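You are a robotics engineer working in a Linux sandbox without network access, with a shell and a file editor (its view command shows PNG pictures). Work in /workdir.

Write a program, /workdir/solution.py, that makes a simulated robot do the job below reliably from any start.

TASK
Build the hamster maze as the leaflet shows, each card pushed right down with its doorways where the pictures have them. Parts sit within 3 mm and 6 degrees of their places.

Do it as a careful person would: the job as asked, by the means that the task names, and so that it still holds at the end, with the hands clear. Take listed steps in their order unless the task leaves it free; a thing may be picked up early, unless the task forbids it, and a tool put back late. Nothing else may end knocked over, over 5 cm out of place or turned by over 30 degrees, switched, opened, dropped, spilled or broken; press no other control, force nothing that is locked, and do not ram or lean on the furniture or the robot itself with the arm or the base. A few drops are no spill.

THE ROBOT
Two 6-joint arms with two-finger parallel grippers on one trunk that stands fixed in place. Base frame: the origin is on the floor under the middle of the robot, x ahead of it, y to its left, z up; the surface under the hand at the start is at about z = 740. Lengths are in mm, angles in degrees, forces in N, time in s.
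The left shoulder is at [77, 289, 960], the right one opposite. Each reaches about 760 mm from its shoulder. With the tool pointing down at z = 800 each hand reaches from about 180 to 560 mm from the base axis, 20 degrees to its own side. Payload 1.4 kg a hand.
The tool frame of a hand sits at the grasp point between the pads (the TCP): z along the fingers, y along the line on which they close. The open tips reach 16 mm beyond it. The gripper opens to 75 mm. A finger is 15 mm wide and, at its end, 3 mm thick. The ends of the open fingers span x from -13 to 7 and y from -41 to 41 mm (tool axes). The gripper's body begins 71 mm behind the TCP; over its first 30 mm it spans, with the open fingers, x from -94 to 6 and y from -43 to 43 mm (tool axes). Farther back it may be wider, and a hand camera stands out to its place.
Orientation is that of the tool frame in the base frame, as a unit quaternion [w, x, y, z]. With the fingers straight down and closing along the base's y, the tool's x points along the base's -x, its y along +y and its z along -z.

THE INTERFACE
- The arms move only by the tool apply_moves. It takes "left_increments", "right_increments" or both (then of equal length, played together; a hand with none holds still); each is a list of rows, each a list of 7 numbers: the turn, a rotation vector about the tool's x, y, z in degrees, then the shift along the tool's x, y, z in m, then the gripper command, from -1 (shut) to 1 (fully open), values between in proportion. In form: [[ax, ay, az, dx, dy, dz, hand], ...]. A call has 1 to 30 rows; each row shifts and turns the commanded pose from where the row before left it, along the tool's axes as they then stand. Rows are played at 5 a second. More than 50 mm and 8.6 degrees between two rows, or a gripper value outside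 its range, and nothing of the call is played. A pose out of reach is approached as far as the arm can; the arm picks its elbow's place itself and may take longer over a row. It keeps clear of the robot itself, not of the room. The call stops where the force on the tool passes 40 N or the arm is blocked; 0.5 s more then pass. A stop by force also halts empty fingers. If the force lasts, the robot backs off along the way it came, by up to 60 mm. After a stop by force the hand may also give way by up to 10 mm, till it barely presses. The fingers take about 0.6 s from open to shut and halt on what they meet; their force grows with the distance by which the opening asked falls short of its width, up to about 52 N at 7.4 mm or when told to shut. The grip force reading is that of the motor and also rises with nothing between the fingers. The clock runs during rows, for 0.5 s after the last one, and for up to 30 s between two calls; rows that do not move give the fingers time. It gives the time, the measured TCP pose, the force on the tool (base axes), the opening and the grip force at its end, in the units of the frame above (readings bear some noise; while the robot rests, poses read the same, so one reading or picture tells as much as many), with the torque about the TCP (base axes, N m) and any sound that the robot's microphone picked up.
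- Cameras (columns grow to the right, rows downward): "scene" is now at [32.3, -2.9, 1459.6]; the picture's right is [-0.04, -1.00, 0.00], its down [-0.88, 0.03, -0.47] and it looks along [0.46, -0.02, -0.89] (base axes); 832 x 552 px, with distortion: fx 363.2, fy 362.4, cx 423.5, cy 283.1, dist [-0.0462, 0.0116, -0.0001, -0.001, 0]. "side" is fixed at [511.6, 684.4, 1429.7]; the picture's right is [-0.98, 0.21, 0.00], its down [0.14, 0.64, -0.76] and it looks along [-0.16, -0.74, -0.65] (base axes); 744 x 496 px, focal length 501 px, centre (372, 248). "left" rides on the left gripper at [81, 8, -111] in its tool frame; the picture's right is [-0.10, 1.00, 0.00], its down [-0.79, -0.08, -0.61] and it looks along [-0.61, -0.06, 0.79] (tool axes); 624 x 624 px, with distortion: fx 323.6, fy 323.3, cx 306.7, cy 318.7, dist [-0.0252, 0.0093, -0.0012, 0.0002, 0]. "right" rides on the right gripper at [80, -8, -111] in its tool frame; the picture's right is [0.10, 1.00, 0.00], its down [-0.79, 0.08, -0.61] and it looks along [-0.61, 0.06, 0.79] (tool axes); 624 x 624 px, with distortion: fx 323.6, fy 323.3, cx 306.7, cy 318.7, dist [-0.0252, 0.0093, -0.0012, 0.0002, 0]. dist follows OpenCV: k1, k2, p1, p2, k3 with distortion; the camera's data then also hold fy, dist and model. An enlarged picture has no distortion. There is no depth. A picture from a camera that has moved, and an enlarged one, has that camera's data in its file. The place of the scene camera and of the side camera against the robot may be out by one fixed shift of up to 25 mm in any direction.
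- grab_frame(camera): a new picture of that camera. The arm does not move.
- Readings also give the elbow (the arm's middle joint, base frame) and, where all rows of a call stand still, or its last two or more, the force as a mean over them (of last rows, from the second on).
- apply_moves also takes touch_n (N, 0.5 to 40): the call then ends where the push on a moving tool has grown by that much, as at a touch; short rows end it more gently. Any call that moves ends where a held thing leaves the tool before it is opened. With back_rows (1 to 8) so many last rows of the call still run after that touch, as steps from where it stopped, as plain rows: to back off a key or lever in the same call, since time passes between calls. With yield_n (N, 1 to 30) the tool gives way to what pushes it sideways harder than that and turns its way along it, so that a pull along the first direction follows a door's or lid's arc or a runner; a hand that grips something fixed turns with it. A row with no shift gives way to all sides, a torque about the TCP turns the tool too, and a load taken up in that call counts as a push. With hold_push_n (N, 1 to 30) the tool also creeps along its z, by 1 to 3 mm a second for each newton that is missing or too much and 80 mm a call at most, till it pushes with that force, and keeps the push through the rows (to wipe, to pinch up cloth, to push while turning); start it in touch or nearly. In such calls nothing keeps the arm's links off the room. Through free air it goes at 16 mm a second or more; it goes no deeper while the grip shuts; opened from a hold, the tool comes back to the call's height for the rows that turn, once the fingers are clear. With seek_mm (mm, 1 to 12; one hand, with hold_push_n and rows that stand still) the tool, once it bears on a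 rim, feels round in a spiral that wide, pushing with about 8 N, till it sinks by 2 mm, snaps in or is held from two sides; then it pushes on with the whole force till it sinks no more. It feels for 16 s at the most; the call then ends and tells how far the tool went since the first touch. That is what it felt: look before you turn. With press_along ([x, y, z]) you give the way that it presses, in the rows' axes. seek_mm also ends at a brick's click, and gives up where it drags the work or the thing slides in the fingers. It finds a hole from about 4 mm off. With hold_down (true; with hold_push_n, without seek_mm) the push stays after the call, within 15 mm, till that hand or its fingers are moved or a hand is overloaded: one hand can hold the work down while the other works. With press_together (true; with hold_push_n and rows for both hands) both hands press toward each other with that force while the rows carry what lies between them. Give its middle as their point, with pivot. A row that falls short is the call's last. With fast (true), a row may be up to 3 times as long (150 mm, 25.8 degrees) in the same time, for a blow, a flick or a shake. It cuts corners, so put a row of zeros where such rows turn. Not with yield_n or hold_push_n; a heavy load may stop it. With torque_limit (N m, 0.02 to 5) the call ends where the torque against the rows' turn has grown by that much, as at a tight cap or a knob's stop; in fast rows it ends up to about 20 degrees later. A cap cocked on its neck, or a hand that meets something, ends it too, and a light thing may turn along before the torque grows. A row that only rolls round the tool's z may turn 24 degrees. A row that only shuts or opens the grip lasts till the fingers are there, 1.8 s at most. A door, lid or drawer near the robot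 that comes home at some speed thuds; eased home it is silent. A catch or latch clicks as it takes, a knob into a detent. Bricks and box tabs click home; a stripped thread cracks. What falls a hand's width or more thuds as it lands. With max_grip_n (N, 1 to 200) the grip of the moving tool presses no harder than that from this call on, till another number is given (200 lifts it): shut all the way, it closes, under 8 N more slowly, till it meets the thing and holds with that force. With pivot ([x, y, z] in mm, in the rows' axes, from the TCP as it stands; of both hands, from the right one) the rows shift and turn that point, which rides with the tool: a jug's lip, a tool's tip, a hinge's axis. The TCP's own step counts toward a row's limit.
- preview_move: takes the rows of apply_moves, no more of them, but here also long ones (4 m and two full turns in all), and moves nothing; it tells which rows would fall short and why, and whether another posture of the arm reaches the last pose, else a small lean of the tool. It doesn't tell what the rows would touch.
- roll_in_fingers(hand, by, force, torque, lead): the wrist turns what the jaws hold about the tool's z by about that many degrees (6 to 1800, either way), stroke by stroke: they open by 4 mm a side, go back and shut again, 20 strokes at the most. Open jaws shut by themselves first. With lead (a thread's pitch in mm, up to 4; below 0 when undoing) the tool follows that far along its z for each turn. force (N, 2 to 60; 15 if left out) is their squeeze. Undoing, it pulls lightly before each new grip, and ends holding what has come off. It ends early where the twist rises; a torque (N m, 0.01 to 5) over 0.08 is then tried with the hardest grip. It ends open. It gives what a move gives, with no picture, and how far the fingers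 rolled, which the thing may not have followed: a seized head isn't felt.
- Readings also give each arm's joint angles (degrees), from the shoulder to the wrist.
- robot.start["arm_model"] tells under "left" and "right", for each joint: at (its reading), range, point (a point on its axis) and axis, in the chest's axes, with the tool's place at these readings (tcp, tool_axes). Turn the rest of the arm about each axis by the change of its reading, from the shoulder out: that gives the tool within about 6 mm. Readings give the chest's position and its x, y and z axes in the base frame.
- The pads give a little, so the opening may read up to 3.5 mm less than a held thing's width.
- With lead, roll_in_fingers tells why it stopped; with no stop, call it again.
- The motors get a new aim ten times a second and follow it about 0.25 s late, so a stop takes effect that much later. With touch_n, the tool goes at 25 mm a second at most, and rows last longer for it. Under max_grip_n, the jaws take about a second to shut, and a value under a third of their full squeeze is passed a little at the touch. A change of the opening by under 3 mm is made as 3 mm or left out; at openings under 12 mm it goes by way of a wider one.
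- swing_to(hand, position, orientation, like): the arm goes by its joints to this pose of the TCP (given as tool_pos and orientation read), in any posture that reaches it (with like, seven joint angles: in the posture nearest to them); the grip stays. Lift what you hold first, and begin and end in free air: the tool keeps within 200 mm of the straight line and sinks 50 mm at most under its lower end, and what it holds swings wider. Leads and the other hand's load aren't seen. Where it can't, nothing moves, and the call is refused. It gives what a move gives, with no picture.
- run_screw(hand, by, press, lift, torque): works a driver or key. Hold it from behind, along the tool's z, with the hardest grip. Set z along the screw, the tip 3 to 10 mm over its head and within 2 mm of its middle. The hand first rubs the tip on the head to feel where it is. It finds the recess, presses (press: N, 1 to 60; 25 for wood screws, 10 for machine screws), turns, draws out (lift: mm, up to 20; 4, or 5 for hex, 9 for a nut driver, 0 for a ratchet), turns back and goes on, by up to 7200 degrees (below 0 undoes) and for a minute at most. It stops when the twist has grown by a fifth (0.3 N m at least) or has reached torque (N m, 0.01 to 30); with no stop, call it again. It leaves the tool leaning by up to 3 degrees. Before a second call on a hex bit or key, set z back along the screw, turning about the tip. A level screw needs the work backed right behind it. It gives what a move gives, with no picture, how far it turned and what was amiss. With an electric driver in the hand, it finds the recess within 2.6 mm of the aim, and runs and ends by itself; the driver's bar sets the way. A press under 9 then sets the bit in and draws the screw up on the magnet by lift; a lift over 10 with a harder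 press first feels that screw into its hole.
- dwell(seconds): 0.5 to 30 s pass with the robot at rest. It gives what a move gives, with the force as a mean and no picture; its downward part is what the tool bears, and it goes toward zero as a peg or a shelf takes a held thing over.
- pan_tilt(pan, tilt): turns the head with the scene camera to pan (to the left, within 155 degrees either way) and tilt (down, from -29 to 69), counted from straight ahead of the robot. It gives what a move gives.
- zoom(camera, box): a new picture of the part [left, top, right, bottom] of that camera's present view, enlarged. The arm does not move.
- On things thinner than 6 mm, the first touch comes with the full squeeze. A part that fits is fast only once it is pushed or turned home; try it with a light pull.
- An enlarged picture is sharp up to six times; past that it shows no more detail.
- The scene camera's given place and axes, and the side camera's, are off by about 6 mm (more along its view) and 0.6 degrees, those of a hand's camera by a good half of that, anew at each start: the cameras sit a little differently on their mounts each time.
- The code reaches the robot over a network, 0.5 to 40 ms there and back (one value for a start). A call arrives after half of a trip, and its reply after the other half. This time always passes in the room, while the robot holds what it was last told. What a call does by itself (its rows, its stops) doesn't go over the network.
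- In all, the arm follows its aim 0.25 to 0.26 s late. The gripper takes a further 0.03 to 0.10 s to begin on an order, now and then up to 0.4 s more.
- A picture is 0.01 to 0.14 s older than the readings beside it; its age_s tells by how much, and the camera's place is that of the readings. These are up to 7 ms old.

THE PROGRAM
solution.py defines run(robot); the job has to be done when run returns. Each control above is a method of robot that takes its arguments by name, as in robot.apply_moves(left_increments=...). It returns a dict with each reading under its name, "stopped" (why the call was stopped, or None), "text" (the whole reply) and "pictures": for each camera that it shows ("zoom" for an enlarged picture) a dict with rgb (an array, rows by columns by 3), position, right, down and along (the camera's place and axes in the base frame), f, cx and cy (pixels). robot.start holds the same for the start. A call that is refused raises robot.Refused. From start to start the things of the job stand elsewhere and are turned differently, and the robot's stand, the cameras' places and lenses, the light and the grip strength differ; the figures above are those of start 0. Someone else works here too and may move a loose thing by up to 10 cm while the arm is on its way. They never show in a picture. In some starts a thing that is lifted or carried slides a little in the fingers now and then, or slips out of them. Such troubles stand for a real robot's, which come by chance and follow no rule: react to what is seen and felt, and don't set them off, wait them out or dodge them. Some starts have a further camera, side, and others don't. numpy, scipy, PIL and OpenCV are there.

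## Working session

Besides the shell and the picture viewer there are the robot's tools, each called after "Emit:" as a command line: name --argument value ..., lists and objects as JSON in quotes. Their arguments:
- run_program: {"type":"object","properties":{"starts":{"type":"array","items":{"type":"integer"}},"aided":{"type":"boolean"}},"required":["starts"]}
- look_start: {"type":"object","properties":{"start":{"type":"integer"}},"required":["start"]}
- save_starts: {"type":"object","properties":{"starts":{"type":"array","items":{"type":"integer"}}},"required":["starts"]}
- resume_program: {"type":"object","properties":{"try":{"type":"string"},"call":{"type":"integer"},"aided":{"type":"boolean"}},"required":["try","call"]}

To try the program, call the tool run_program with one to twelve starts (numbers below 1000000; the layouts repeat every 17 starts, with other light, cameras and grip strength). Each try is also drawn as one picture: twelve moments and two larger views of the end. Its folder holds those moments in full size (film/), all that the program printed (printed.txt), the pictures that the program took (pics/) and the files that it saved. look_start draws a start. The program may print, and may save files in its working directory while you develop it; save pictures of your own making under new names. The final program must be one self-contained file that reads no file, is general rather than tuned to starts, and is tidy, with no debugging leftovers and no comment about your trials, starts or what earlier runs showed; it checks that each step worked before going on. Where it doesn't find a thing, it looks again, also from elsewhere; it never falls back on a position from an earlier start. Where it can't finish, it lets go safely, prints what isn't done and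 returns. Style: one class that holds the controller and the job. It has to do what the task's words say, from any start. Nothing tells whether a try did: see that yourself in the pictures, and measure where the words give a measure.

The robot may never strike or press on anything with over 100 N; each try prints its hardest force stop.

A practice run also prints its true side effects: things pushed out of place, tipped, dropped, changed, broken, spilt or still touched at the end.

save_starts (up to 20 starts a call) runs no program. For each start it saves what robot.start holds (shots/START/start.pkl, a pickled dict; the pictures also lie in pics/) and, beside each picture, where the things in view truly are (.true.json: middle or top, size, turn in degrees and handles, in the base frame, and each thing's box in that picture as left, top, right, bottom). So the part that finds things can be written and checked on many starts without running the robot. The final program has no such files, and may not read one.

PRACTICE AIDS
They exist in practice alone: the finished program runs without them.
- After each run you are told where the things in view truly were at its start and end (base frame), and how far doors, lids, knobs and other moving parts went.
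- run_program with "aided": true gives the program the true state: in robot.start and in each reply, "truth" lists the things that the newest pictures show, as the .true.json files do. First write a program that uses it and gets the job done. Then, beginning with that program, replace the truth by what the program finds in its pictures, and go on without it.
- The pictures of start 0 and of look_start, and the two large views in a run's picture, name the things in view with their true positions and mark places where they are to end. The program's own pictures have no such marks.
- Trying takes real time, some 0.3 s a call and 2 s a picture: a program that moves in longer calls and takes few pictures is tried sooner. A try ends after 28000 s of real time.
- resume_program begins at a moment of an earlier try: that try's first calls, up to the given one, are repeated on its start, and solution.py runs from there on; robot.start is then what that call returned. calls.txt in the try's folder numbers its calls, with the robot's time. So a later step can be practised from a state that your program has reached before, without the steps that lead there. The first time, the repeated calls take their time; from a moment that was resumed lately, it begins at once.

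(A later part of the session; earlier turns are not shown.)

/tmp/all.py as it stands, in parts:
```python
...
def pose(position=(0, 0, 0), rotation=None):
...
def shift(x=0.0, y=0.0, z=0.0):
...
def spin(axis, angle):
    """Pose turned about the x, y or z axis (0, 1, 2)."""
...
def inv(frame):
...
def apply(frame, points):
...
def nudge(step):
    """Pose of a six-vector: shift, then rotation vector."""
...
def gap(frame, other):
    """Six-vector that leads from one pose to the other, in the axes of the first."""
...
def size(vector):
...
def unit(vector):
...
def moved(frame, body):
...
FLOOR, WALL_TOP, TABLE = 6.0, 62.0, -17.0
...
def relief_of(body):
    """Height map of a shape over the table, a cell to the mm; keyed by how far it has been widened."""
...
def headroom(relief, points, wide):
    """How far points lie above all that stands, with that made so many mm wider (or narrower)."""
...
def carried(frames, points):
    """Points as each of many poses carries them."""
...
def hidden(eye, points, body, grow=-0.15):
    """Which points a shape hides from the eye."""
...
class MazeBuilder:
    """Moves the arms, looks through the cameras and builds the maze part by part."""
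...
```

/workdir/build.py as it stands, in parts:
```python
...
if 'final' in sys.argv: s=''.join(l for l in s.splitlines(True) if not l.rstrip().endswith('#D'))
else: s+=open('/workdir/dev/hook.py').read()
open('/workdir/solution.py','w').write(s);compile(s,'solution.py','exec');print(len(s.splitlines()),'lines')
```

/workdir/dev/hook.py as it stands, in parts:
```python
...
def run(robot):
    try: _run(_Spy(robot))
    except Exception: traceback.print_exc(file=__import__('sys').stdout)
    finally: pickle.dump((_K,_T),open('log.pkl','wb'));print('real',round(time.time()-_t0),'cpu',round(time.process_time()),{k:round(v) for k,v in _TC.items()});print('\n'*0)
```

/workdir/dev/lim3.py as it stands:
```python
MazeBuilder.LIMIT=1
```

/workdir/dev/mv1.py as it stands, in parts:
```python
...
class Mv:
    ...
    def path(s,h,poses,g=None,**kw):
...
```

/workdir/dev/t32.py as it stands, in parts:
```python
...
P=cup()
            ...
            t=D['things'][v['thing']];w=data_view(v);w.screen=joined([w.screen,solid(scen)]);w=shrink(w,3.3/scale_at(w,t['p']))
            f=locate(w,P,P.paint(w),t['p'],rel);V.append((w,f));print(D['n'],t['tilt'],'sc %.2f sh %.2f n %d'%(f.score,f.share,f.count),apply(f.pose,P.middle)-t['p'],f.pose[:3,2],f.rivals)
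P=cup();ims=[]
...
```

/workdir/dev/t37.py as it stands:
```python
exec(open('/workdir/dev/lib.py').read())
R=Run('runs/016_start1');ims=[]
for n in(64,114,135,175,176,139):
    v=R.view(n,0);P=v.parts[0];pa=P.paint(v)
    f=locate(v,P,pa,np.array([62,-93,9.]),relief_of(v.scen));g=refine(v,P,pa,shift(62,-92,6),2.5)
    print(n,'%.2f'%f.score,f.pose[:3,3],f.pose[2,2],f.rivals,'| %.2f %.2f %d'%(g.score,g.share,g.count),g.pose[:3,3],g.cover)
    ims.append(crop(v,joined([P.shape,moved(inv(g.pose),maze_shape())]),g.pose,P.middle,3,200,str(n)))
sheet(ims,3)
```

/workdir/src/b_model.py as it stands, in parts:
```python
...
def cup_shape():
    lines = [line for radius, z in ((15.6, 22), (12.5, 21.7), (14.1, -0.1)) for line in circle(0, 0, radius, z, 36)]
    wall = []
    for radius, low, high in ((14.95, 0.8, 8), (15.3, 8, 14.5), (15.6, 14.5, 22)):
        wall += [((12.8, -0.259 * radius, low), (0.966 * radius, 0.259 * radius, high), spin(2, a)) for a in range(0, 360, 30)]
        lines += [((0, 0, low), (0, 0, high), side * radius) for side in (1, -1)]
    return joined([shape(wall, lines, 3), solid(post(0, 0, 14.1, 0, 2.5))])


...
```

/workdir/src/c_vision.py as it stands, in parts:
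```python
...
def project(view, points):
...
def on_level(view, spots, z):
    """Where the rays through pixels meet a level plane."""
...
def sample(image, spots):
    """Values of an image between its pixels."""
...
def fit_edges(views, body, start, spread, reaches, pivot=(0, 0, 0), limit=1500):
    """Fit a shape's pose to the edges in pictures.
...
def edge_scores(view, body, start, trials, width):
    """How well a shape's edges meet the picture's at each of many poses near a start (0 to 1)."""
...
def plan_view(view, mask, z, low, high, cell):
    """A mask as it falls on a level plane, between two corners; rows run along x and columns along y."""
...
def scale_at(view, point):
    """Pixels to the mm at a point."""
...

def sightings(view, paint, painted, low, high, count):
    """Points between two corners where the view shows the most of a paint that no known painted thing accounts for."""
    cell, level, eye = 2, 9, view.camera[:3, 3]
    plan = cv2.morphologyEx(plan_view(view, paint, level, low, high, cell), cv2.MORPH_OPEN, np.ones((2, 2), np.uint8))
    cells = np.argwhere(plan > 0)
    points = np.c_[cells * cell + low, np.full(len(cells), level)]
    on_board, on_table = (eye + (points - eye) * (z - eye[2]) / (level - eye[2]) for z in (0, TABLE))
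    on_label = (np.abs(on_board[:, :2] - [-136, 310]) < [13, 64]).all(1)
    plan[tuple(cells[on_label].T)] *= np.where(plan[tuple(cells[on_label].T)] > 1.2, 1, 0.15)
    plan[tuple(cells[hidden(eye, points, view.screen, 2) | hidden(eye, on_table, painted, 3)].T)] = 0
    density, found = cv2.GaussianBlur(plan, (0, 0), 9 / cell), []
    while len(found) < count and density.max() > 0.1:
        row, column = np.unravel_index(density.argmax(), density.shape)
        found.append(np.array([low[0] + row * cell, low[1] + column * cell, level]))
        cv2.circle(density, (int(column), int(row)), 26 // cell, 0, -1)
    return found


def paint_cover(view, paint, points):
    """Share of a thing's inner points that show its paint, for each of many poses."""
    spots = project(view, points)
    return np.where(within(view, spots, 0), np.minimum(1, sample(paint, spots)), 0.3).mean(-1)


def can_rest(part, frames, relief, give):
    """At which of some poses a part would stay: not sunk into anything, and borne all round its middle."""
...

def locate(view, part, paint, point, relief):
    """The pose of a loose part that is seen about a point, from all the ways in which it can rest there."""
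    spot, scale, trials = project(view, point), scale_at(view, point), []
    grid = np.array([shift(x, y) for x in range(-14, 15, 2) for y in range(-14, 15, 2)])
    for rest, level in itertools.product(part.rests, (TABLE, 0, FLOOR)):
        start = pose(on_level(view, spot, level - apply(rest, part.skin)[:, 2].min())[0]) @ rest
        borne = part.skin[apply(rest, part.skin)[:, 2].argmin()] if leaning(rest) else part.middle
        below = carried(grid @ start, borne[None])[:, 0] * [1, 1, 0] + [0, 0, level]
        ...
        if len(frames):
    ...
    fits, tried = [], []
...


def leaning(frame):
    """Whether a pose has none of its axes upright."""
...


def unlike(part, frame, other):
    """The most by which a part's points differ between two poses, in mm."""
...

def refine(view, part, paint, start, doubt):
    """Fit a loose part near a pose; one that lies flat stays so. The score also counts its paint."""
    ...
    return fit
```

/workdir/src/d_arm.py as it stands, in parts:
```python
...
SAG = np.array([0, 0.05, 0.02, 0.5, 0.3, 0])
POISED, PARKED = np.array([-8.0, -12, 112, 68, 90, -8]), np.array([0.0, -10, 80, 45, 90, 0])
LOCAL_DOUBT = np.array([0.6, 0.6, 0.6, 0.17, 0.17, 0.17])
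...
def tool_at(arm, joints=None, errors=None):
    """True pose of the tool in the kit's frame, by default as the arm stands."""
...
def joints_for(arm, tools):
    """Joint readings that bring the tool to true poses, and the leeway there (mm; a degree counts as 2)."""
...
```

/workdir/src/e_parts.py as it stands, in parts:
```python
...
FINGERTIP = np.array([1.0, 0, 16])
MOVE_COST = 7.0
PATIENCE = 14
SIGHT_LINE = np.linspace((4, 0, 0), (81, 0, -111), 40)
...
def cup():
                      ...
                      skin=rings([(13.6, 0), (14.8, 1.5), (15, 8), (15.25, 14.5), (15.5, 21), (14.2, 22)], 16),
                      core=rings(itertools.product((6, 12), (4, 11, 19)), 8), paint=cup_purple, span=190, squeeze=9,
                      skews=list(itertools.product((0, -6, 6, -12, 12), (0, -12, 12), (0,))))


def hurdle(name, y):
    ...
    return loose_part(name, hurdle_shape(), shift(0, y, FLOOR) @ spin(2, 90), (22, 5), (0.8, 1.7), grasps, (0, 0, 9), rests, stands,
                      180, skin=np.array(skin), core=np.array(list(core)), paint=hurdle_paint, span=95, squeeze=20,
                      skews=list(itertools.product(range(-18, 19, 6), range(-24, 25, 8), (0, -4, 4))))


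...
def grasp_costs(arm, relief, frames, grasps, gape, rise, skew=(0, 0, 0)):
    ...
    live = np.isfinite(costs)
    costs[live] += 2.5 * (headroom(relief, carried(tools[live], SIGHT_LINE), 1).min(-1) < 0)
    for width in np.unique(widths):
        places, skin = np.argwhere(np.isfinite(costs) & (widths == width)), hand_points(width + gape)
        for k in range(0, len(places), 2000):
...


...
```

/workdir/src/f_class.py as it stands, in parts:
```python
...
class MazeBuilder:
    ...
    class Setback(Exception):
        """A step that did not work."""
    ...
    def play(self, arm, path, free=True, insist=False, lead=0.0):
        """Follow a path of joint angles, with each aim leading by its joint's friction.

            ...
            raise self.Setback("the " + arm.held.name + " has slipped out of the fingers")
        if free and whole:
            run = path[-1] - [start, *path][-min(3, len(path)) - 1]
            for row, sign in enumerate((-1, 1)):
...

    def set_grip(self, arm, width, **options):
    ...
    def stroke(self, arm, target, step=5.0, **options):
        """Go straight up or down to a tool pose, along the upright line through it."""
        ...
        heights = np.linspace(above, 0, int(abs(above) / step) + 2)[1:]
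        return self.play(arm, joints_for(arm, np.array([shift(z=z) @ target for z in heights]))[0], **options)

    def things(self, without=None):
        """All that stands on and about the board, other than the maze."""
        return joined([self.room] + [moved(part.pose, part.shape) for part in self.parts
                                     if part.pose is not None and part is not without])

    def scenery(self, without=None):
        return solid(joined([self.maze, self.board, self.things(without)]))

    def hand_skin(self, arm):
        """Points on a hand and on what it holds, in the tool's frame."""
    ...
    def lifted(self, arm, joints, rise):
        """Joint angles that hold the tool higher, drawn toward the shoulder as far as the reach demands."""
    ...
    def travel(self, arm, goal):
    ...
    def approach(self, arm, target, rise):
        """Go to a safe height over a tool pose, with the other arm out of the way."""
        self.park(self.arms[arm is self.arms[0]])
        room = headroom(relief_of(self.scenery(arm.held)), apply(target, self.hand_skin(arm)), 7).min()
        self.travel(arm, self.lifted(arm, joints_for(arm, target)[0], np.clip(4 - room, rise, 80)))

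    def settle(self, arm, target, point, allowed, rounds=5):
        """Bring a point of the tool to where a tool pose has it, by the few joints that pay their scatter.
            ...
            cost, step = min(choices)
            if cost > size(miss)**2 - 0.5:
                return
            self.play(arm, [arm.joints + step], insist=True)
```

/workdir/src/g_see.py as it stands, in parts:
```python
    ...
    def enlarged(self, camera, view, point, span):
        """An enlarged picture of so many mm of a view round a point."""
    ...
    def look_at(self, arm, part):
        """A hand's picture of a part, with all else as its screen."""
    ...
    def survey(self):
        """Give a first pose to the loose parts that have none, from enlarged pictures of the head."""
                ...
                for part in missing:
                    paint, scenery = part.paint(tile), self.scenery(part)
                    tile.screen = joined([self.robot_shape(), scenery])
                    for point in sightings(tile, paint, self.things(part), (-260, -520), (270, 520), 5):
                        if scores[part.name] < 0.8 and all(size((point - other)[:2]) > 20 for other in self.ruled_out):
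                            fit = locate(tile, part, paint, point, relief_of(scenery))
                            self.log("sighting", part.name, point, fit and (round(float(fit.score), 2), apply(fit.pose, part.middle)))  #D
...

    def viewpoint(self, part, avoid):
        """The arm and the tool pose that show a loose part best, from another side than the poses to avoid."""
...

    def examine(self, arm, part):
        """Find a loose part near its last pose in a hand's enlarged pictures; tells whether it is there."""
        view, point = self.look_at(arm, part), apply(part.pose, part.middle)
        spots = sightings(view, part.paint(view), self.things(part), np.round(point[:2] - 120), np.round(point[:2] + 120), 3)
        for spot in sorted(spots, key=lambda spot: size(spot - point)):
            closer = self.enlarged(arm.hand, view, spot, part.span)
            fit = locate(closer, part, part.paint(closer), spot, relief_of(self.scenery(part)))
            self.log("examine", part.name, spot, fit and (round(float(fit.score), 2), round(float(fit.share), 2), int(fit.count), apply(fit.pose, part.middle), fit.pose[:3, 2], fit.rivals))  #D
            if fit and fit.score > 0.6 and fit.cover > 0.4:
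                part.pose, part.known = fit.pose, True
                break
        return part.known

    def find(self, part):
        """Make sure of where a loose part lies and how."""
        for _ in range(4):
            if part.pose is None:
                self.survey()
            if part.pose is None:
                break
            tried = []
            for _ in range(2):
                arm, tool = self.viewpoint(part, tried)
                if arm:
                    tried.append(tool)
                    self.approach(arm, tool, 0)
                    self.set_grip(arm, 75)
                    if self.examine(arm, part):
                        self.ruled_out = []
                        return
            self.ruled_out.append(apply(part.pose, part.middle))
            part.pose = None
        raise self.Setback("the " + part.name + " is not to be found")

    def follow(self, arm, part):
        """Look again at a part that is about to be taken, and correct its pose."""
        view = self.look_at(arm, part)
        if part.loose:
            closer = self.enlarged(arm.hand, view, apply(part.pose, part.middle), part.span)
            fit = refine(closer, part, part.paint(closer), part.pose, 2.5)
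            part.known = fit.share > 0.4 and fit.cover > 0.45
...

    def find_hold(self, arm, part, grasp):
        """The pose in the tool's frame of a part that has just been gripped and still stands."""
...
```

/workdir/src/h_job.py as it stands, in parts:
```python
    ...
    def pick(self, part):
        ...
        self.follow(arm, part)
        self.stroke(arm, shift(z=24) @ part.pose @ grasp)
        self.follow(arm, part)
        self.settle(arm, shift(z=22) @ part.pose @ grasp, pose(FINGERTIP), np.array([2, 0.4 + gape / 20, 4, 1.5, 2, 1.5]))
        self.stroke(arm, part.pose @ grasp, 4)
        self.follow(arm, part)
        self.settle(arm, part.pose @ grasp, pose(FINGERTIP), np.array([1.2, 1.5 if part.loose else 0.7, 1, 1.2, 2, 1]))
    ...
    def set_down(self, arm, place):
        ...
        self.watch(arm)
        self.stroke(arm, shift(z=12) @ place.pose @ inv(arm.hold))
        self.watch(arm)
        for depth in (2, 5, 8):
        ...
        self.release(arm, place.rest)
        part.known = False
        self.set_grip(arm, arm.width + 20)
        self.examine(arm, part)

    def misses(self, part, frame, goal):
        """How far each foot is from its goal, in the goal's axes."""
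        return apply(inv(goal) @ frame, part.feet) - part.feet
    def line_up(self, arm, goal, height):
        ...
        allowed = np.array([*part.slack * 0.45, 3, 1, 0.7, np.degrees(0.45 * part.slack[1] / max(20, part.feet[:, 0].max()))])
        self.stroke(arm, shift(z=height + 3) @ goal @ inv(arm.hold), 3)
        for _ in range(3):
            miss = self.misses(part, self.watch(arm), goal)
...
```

View /tmp/a.png

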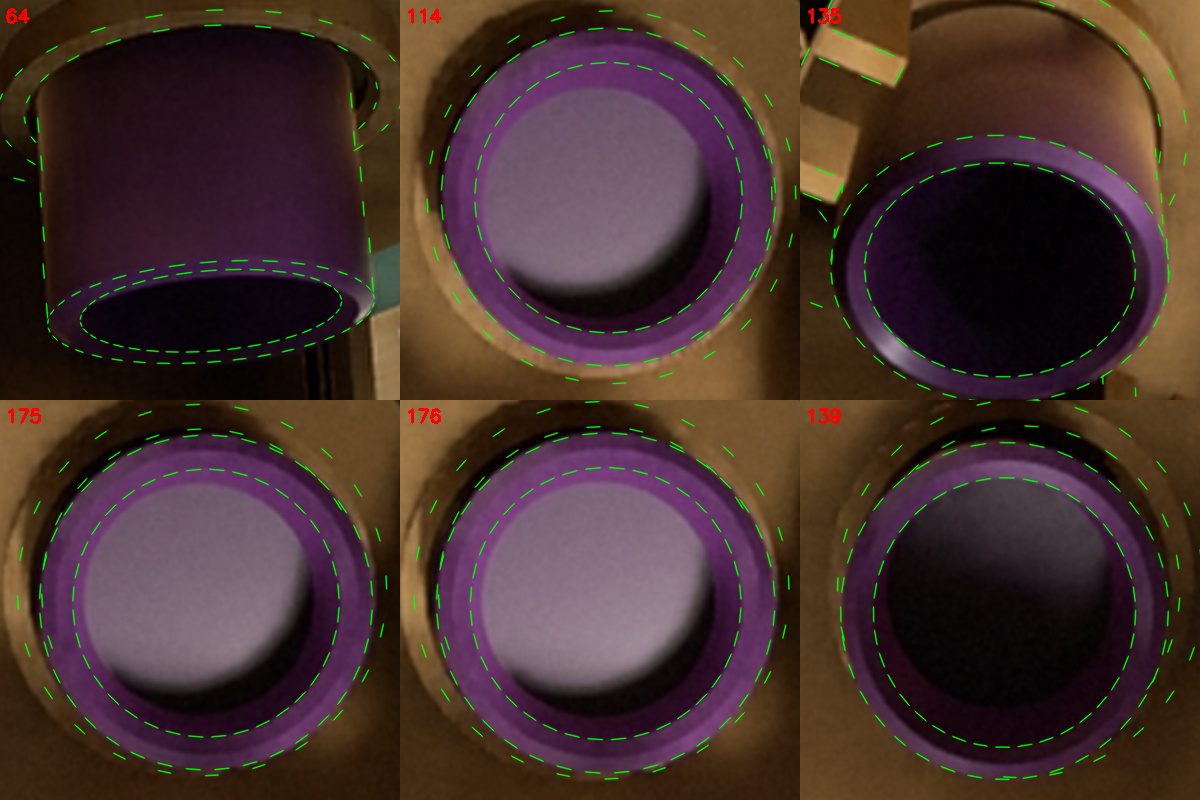

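```bash
cd /workdir && python3 - <<'E'
def sub(f,*pairs):
    s=open('src/'+f).read()
    for a,b in zip(pairs[::2],pairs[1::2]):
        assert s.count(a)==1,(f,a,s.count(a))
        s=s.replace(a,b)
    open('src/'+f,'w').write(s)
def cut(f,a,b,new):
    s=open('src/'+f).read();i=s.index(a);j=s.index(b,i) if b else len(s);open('src/'+f,'w').write(s[:i]+new+s[j:])
open('dev/ed.py','w').write('''def sub(f,*pairs):
    s=open('/workdir/src/'+f).read()
    for a,b in zip(pairs[::2],pairs[1::2]):
        assert s.count(a)==1,(f,a,s.count(a))
        s=s.replace(a,b)
    open('/workdir/src/'+f,'w').write(s)
def cut(f,a,b,new):
    s=open('/workdir/src/'+f).read();i=s.index(a);j=s.index(b,i) if b else len(s);open('/workdir/src/'+f,'w').write(s[:i]+new+s[j:])
''')
cut('c_vision.py','def sightings(','    cell, level, eye','''def paint_map(view, part):
    if part.paint not in view.maps:
        view.maps[part.paint] = part.paint(view)
    return view.maps[part.paint]


def sightings(view, part, painted, low, high, count):
    """Points between two corners where the view shows the most of a part's paint that no known thing accounts for."""
''')
sub('c_vision.py','plan_view(view, paint, level','plan_view(view, paint_map(view, part), level',
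'def paint_cover(view, paint, points):\n    """Share of a thing\'s inner points that show its paint, for each of many poses."""',
'def paint_cover(view, part, points):\n    """Share of some points that show a part\'s paint."""',
'sample(paint, spots)','sample(paint_map(view, part), spots)')
cut('c_vision.py','def locate(','def leaning','''def locate(view, part, point, relief):
    """The poses that a loose part seen about a point may have, best first, from all the ways in which it can rest."""
    spot, scale, trials = project(view, point), scale_at(view, point), []
    grid = np.array([shift(x, y) for x in range(-14, 15, 2) for y in range(-14, 15, 2)])
    for rest, level in itertools.product(part.rests, (TABLE, 0, FLOOR)):
        start = pose(on_level(view, spot, level - apply(rest, part.skin)[:, 2].min())[0]) @ rest
        borne = part.skin[apply(rest, part.skin)[:, 2].argmin()] if leaning(rest) else part.middle
        below = carried(grid @ start, borne[None])[:, 0] * [1, 1, 0] + [0, 0, level]
        frames = (grid @ start)[(headroom(relief, below, 3) < 1) & (headroom(relief, below, -3) > -1)]
        frames = frames[can_rest(part, frames, relief, 2)] if len(frames) else frames
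        if len(frames):
            scores = edge_scores(view, part.shape, start, frames, round(1 + 1.2 * scale))
            scores += 0.5 * paint_cover(view, part, carried(frames, part.core))
            trials.append((scores.max() - 0.1 * leaning(rest), frames[scores.argmax()]))
    trials = distinct(part, [Bag(score=score, pose=frame) for score, frame in trials], 9, 12)
    fits = [refine(view, part, trial.pose, 3) for trial in trials]
    fits += [] if part.pose is None else [refine(view, part, part.pose, 3)]
    fits = [polish(view, part, fit) for fit in distinct(part, fits, 6, 5)]
    for fit in fits:
        fit.score -= 0.2 * (not can_rest(part, fit.pose[None], relief, 2.5)[0])
    return distinct(part, fits, 6, 4)


def distinct(part, fits, apart, count):
    """The best few of some fits whose poses are so many mm apart."""
    kept = []
    for fit in sorted(fits, key=lambda fit: -fit.score):
        if len(kept) < count and all(unlike(part, fit.pose, other.pose) > apart for other in kept):
            kept.append(fit)
    return kept


''')
cut('c_vision.py','def refine(',None,'''def refine(view, part, start, doubt):
    """Fit a loose part near a pose; one that lies flat stays so. The score also counts its paint."""
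    middle = pose(apply(start, part.middle))
    body, scale = moved(inv(middle) @ start, part.shape), scale_at(view, middle[:3, 3])
    spread = np.array([1, 1, 1, 3, 3, 3] if leaning(start) else [1, 1, 0.1, 0.05, 0.05, 3]) * doubt
    fit = fit_edges([view], body, middle, spread, np.maximum(2, np.array([1.2, 0.8, 0.5, 0.3, 0.2, 0.2]) * doubt * scale))
    core = apply(fit.pose @ inv(middle) @ start, part.core)
    core = core[~hidden(view.camera[:3, 3], core, view.screen)]
    fit.pose = middle @ nudge(fit.step * (1 if leaning(start) else [1, 1, 0, 0, 0, 1])) @ inv(middle) @ start
    fit.cover = paint_cover(view, part, core) if len(core) else 0
    fit.score = fit.share * fit.count / (fit.count + 12) + 0.3 * fit.cover - 0.1 * leaning(fit.pose)
    return fit


def polish(view, part, fit):
    """Try a weak fit again from all round, as it may have caught on the wrong edges."""
    starts = [shift(*spin(2, angle)[:2, 0] * 2.5) @ fit.pose for angle in range(0, 360, 60) if fit.share < 0.75]
    return max([fit] + [refine(view, part, start, 1.5) for start in starts], key=lambda fit: fit.score)
''')
sub('g_see.py','''                    paint, scenery = part.paint(tile), self.scenery(part)
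''','''                    scenery = self.scenery(part)
''','sightings(tile, paint, self','sightings(tile, part, self')
cut('g_see.py','                            fit = locate(tile','    def viewpoint','''                            for fit in locate(tile, part, point, relief_of(scenery))[:1]:
                                self.log("sighting", part.name, point, fit.score, apply(fit.pose, part.middle))  #D
                                if fit.score > scores[part.name]:
                                    part.pose, scores[part.name] = fit.pose, fit.score

''')
cut('g_see.py','    def examine(','    def find_hold','''    def examine(self, arm, part):
        """An enlarged picture of a loose part at or near its last place, and the poses that it may have there."""
        view, point = self.look_at(arm, part), apply(part.pose, part.middle)
        spots = sightings(view, part, self.things(part), np.round(point[:2] - 120), np.round(point[:2] + 120), 3)
        for spot in [point] + sorted((spot for spot in spots if size(spot - point) > 12), key=lambda spot: size(spot - point)):
            closer = self.enlarged(arm.hand, view, spot, part.span)
            fits = locate(closer, part, spot, relief_of(self.scenery(part)))
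            self.log("examine", part.name, spot, *[x for fit in fits[:1] for x in (fit.share, int(fit.count), fit.cover, apply(fit.pose, part.middle), fit.pose[:3, 2])], [(round(float(f.score), 2), round(float(np.degrees(np.arccos(f.pose[2, 2].clip(-1, 1)))))) for f in fits])  #D
            if fits and fits[0].score > 0.6 and fits[0].cover > 0.2:
                return closer, fits
        return view, []

    def study(self, part):
        """Look at a loose part from side after side, until one pose fits clearly best; tells whether it is there."""
        tried, views = [], []
        for attempt in range(3):
            arm, tool = self.viewpoint(part, tried)
            if not arm or attempt == 2 and not views:
                break
            tried.append(tool)
            self.approach(arm, tool, 0)
            self.set_grip(arm, 75)
            view, fits = self.examine(arm, part)
            if fits:
                scores = np.array([fit.score + sum(refine(other, part, fit.pose, 1.5).score for other in views) for fit in fits])
                views.append(view)
                part.pose = fits[scores.argmax()].pose
                self.log("study", scores)  #D
                if (scores > scores.max() - 0.12).sum() == 1:
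                    break
        return bool(views)

    def find(self, part):
        """Make sure of where a loose part lies and how."""
        for _ in range(4):
            if part.pose is None:
                self.survey()
            if part.pose is None:
                break
            if self.study(part):
                part.known, self.ruled_out = True, []
                return
            self.ruled_out.append(apply(part.pose, part.middle))
            part.pose = None
        raise self.Setback("the " + part.name + " is not to be found")

    def follow(self, arm, part):
        """Look again at a part that is about to be taken, and correct its pose."""
        view = self.look_at(arm, part)
        if part.loose:
            closer = self.enlarged(arm.hand, view, apply(part.pose, part.middle), part.span)
            fit = polish(closer, part, refine(closer, part, part.pose, 2))
            part.known = fit.share > 0.4 and fit.cover > 0.2
            self.log("follow", round(fit.share, 2), int(fit.count), round(fit.cover, 2), gap(part.pose, fit.pose)[[0, 1, 5]])  #D
            if not part.known:
                raise self.Setback("the " + part.name + " is not where it was")
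            part.pose = fit.pose
        else:
            fit = fit_edges([view], part.shape, part.pose, [1, 0.5, 0.2, 2, 0.1, 0.2], (6, 4, 3, 2, 2), part.middle)
            self.log("standing", round(fit.share, 2), int(fit.count), fit.step, fit.doubt)  #D

''')
sub('e_parts.py','MOVE_COST = 7.0','MOVE_COST = 6.0',
"    costs[live] += 2.5 * (headroom(relief, carried(tools[live], SIGHT_LINE), 1).min(-1) < 0)\n",
"    costs[live] += 2.5 * (headroom(relief, carried(tools[live], SIGHT_LINE), 1).min(-1) < 0)\n    costs[live] += 6 * np.maximum(0, 0.5 - tools[live][:, 2, :3] @ unit(SIGHT_LINE[-1]))\n")
# motion
sub('f_class.py','''        if free and whole:
            run''','''        whole = whole and not (free and tool_at(arm)[2, 3] > tool_at(arm, path[-1])[2, 3] + BLOCKED)
        if free and whole:
            run''',
'''        return self.play(arm, joints_for(arm, np.array([shift(z=z) @ target for z in heights]))[0], **options)
''','''        return self.play(arm, joints_for(arm, np.array([shift(z=z) @ target for z in heights]))[0], **options)

    def descend(self, arm, target, allowed, step=5.0):
        """Come over a tool pose as exactly as is allowed, and go down to it through free air."""
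        over = shift(z=tool_at(arm)[2, 3] - target[2, 3]) @ target
        if joints_for(arm, over)[1] > 5:
            self.settle(arm, over, pose(FINGERTIP), allowed)
        if not self.stroke(arm, target, step):
            raise self.Setback("the " + arm.hand + " hand has met something on its way down")
''',
'''apply(target, self.hand_skin(arm)), 7).min()
        self.travel(arm, self.lifted(arm, joints_for(arm, target)[0], np.clip(4 - room, rise, 80)))''',
'''apply(target, self.hand_skin(arm)), 15).min()
        self.travel(arm, self.lifted(arm, joints_for(arm, target)[0], np.clip(15 - room, rise, 95)))''',
'''            if cost > size(miss)**2 - 0.5:
                return
            self.play(arm, [arm.joints + step], insist=True)''','''            if cost > size(miss)**2 - 0.5 or not self.play(arm, [arm.joints + step], insist=True):
                return''')
sub('d_arm.py','POISED, PARKED','BLOCKED = 9.0\nPOISED, PARKED')
sub('h_job.py','''        self.stroke(arm, shift(z=24) @ part.pose @ grasp)
        self.follow(arm, part)
        self.settle(arm, shift(z=22) @ part.pose @ grasp, pose(FINGERTIP), np.array([2, 0.4 + gape / 20, 4, 1.5, 2, 1.5]))
        self.stroke(arm, part.pose @ grasp, 4)
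''','''        self.descend(arm, shift(z=24) @ part.pose @ grasp, ROUGHLY)
        self.follow(arm, part)
        self.descend(arm, part.pose @ grasp, np.array([2, 0.4 + gape / 20, 4, 1.5, 2, 1.5]), 4)
''','''        self.stroke(arm, shift(z=12) @ place.pose @ inv(arm.hold))
''','''        self.descend(arm, shift(z=12) @ place.pose @ inv(arm.hold), ROUGHLY)
''','''        part.known = False
        self.set_grip(arm, arm.width + 20)
        self.examine(arm, part)
''','''        part.known = False
''','''        self.stroke(arm, shift(z=height + 3) @ goal @ inv(arm.hold), 3)
''','''        self.descend(arm, shift(z=height + 3) @ goal @ inv(arm.hold), ROUGHLY, 3)
''','''            part.known = False
            self.set_grip(arm, arm.width + 20)
            part.done = self.examine(arm, part) and unlike(part, part.pose, part.goal) < 4
            self.log("placed", part.done, unlike(part, part.pose, part.goal))  #D
''','''            part.known = False
            self.find(part)
            miss = min(np.abs(self.misses(part, part.pose @ twin, part.goal)).max() for twin in part.twins)
            part.done = miss < 2.8 and part.pose[2, 2] > 0.995
            self.log("placed", part.done, miss)  #D
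''')
sub('d_arm.py','BLOCKED = 9.0\n','BLOCKED = 9.0\nROUGHLY = np.array([2.5, 2, 5, 2, 2, 2])\n')
E
sed -i 's/locate(v,P,pa,/locate(v,P,/; s/refine(v,P,pa,/refine(v,P,/; s/relief_of(v.scen));g/relief_of(v.scen));r=[(round(x.score,2),x.pose[2,2].round()) for x in f];f=f[0];g/; s/f.rivals/r/' dev/t37.py; time python3 dev/t37.py
```

```text
64 0.90 [ 64.73 -96.71  28.  ] -1.0 [(np.float64(0.9), np.float64(-1.0)), (np.float64(0.71), np.float64(1.0)), (np.float64(0.49), np.float64(0.0)), (np.float64(0.49), np.float64(0.0))] | 0.70 0.58 48 [ 62.76 -94.77   6.  ] 0.77349854
114 0.84 [ 62.66 -91.48   6.  ] 1.0 [(np.float64(0.84), np.float64(1.0)), (np.float64(0.66), np.float64(-1.0)), (np.float64(0.5), np.float64(0.0)), (np.float64(0.47), np.float64(0.0))] | 0.84 0.74 53 [ 62.65 -91.48   6.  ] 0.7840576
135 0.80 [ 62.26 -91.59   6.  ] 1.0 [(np.float64(0.8), np.float64(1.0)), (np.float64(0.64), np.float64(-1.0)), (np.float64(0.43), np.float64(0.0)), (np.float64(0.37), np.float64(0.0))] | 0.79 0.84 67 [ 62.23 -91.6    6.  ] 0.24869792
175 0.88 [ 61.59 -92.27   6.  ] 1.0 [(np.float64(0.88), np.float64(1.0)), (np.float64(0.57), np.float64(-1.0)), (np.float64(0.48), np.float64(-1.0)), (np.float64(0.4), np.float64(0.0))] | 0.88 0.83 59 [ 61.59 -92.26   6.  ] 0.618571
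176 0.50 [ 64.95 -92.81   6.  ] 1.0 [(np.float64(0.5), np.float64(1.0)), (np.float64(0.46), np.float64(-1.0)), (np.float64(0.46), np.float64(-1.0)), (np.float64(0.44), np.float64(0.0))] | 0.83 0.79 57 [ 61.58 -92.28   6.  ] 0.5677083
139 0.89 [ 63.42 -91.31   6.  ] 1.0 [(np.float64(0.89), np.float64(1.0)), (np.float64(0.45), np.float64(-1.0)), (np.float64(0.36), np.float64(0.0)), (np.float64(0.35), np.float64(0.0))] | 0.89 0.88 63 [ 63.42 -91.31   6.  ] 0.4905192
real	0m13.684s
user	0m13.693s
sys	0m0.172s
```

```bash
cd /workdir && python3 - <<'E'
exec(open('dev/ed.py').read())
sub('b_model.py','(12.5, 21.7), (14.1, -0.1))','(12.5, 21.7), (12, 3), (14.1, -0.1))')
t=open('dev/t32.py').read()
t=t.replace("f=locate(w,P,P.paint(w),t['p'],rel)","fs=locate(w,P,t['p'],rel);f=fs[0];f.rivals=[(round(float(x.score),2),round(x.pose[2,2])) for x in fs[1:]]")
open('dev/t32.py','w').write(t)
E
sed -i 's/(round(x.score,2),x.pose\[2,2\].round())/(round(float(x.score),2),round(x.pose[2,2]))/' dev/t37.py; python3 dev/t37.py; python3 dev/t32.py
```

```text
64 0.90 [ 64.73 -96.71  28.  ] -1.0 [(0.9, -1), (0.71, 1), (0.49, 0), (0.49, 0)] | 0.70 0.58 48 [ 62.76 -94.77   6.  ] 0.77349854
114 0.93 [ 62.67 -91.48   6.  ] 1.0 [(0.93, 1), (0.66, -1), (0.5, 0), (0.47, 0)] | 0.93 0.79 85 [ 62.66 -91.48   6.  ] 0.7847493
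135 0.70 [ 62.25 -91.59   6.  ] 1.0 [(0.7, 1), (0.64, -1), (0.45, 0), (0.37, 0)] | 0.71 0.75 70 [ 62.23 -91.6    6.  ] 0.24869792
175 0.96 [ 61.61 -92.26   6.  ] 1.0 [(0.96, 1), (0.57, -1), (0.48, -1), (0.4, 0)] | 0.96 0.87 93 [ 61.61 -92.26   6.  ] 0.6187134
176 0.93 [ 61.6  -92.27   6.  ] 1.0 [(0.93, 1), (0.46, -1), (0.46, -1), (0.44, 0)] | 0.92 0.85 92 [ 61.6  -92.27   6.  ] 0.56901044
139 0.90 [ 63.43 -91.33   6.  ] 1.0 [(0.9, 1), (0.45, -1), (0.36, 0), (0.36, 0)] | 0.90 0.86 89 [ 63.43 -91.33   6.  ] 0.4897461
20 0 sc 1.02 sh 0.84 n 80 [0.02 0.83 0.  ] [0. 0. 1.] [(0.88, 1), (0.69, -1), (0.51, 0)]
22 0 sc 1.01 sh 0.85 n 90 [-0.57  0.23  0.  ] [0. 0. 1.] [(0.8, -1), (0.55, 0), (0.53, 1)]
23 88 sc 0.82 sh 0.63 n 57 [-0.82  0.39  0.14] [-1.    0.02  0.03] [(0.62, 0), (0.57, 0), (0.47, 0)]
24 88 sc 0.89 sh 0.74 n 47 [-0.54  0.16  0.14] [0.06 1.   0.03] [(0.52, 0), (0.42, 0), (0.41, 0)]
26 0 sc 1.05 sh 0.88 n 87 [-0.05  0.02  0.  ] [0. 0. 1.] [(0.71, -1), (0.64, 1), (0.49, 0)]
27 0 sc 0.91 sh 0.84 n 75 [-0.06 -0.08  0.  ] [0. 0. 1.] [(0.74, -1), (0.45, 0), (0.43, 0)]
28 88 sc 0.71 sh 0.54 n 54 [-0.33  1.25  0.14] [-1.    0.06  0.03] [(0.59, 0), (0.53, -1), (0.53, -1)]
29 88 sc 0.74 sh 0.61 n 41 [0.55 0.8  0.14] [0.01 1.   0.03] [(0.49, 0), (0.44, 0), (0.43, 0)]
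33 0 sc 0.89 sh 0.90 n 85 [-0.12  0.42  0.  ] [0. 0. 1.] [(0.5, 1), (0.46, -1), (0.3, 0)]
```

```bash
cd /workdir && python3 - <<'E'
exec(open('dev/ed.py').read())
sub('c_vision.py',"relief, 2.5)[0])\n","relief, 2.5)[0]) + part.rarely_upturned * (fit.pose[2, 2] < -0.9)\n")
sub('e_parts.py',"paint=cup_purple, span=190,","paint=cup_purple, rarely_upturned=0.12, span=190,","paint=hurdle_paint, span=95,","paint=hurdle_paint, rarely_upturned=0, span=95,")
s=open('dev/hook.py').read()
s=s.replace("    except Exception: traceback.print_exc(file=__import__('sys').stdout)","    except (RuntimeError,MazeBuilder.Setback) as e: print('ABORT',e)\n    except Exception: print(traceback.format_exc()[-700:])")
open('dev/hook.py','w').write(s)
E
python3 dev/mk.py dev/lim3.py; cat > S <<'E'
#!/bin/bash
# short log
./L $1 | grep -v "route\|look \|sighting\|mount\|overview\|leaflet\| kit \|gripped\|SHORT" | sed 's/the force on the tool passed its limit at//; s/(the readings are.*//' | cut -c1-${2:-170}
E
chmod +x S
```

```text
1651 lines
```

Emit:
run_program --starts '[0,1]'

```text
start 0: the program ran to its end; ended at 916 s after 504 calls; force stops 0; side effects: none; picture: runs/017_start0/film.png
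truly, at the start (base frame, mm): striped hurdle middle [537.0, 96.0, 746.0], turned 92.0 degrees; striped hurdle middle [277.0, 370.0, 749.0], turned 44.0 degrees; purple treat cup middle [517.0, 13.0, 768.0], turned -5.0 degrees; blue maze card middle [388.0, 150.0, 785.0], turned 0.0 degrees; yellow maze card middle [388.0, 212.0, 785.0], turned 0.0 degrees; pink maze card middle [408.0, -272.0, 785.0], turned 0.0 degrees; white maze card middle [408.0, -324.0, 785.0], turned 0.0 degrees; orange maze card middle [408.0, -220.0, 785.0], turned 0.0 degrees; green start gate middle [448.0, -385.0, 795.0], turned -90.0 degrees; red goal gate middle [373.0, -385.0, 795.0], turned -90.0 degrees; black maze flag middle [473.0, 287.0, 814.0], turned -90.0 degrees; maze base middle [373.0, -40.0, 788.0], turned -90.0 degrees; hamster maze kit board middle [373.0, -40.0, 758.0], turned -90.0 degrees; hamster maze leaflet middle [672.0, 28.0, 873.0], turned -86.0 degrees
truly, at the end (base frame, mm): striped hurdle middle [374.0, 53.0, 772.0], turned -90.0 degrees; striped hurdle middle [373.0, -132.0, 772.0], turned 89.0 degrees; purple treat cup middle [435.0, -132.0, 774.0], turned -152.0 degrees; blue maze card middle [388.0, 150.0, 785.0], turned 0.0 degrees; yellow maze card middle [388.0, 212.0, 785.0], turned 0.0 degrees; pink maze card middle [408.0, -272.0, 785.0], turned 0.0 degrees; white maze card middle [408.0, -324.0, 785.0], turned 0.0 degrees; orange maze card middle [408.0, -220.0, 785.0], turned 0.0 degrees; green start gate middle [448.0, -385.0, 795.0], turned -90.0 degrees; red goal gate middle [373.0, -385.0, 795.0], turned -90.0 degrees; black maze flag middle [473.0, 287.0, 814.0], turned -90.0 degrees
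real 1374 cpu 304 {'apply_moves': 911, 'grab_frame': 105, 'pan_tilt': 1, 'dwell': 2, 'zoom': 57}

start 1: the program ran to its end; ended at 232 s after 122 calls; force stops 0; side effects: none; picture: runs/017_start1/film.png
truly, at the start (base frame, mm): striped hurdle middle [361.0, 447.0, 766.0], turned -127.0 degrees; striped hurdle middle [499.0, 442.0, 766.0], turned 37.0 degrees; purple treat cup middle [424.0, 406.0, 768.0], turned 125.0 degrees; blue maze card middle [388.0, 250.0, 785.0], turned 0.0 degrees; yellow maze card middle [388.0, 312.0, 785.0], turned 0.0 degrees; pink maze card middle [408.0, -172.0, 785.0], turned 0.0 degrees; white maze card middle [408.0, -224.0, 785.0], turned 0.0 degrees; orange maze card middle [408.0, -120.0, 785.0], turned 0.0 degrees; green start gate middle [448.0, -285.0, 795.0], turned -90.0 degrees; red goal gate middle [373.0, -285.0, 795.0], turned -90.0 degrees; black maze flag middle [473.0, 386.0, 814.0], turned -90.0 degrees; maze base middle [373.0, 60.0, 788.0], turned -90.0 degrees; hamster maze kit board middle [373.0, 60.0, 758.0], turned -90.0 degrees
truly, at the end (base frame, mm): striped hurdle middle [361.0, 447.0, 766.0], turned -127.0 degrees; striped hurdle middle [499.0, 442.0, 766.0], turned 37.0 degrees; purple treat cup middle [435.0, -33.0, 774.0], turned 104.0 degrees; blue maze card middle [388.0, 250.0, 785.0], turned 0.0 degrees; yellow maze card middle [388.0, 312.0, 785.0], turned 0.0 degrees; pink maze card middle [408.0, -172.0, 785.0], turned 0.0 degrees; white maze card middle [408.0, -224.0, 785.0], turned 0.0 degrees; orange maze card middle [408.0, -120.0, 785.0], turned 0.0 degrees; green start gate middle [448.0, -285.0, 795.0], turned -90.0 degrees; red goal gate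 middle [373.0, -285.0, 795.0], turned -90.0 degrees; black maze flag middle [473.0, 387.0, 814.0], turned -90.0 degrees; maze base middle [373.0, 60.0, 788.0], turned -90.0 degrees; hamster maze kit board middle [373.0, 60.0, 758.0], turned -90.0 degrees
ABORT too many setbacks
real 265 cpu 68 {'apply_moves': 145, 'grab_frame': 29, 'pan_tilt': 1, 'dwell': 1, 'zoom': 23}
```

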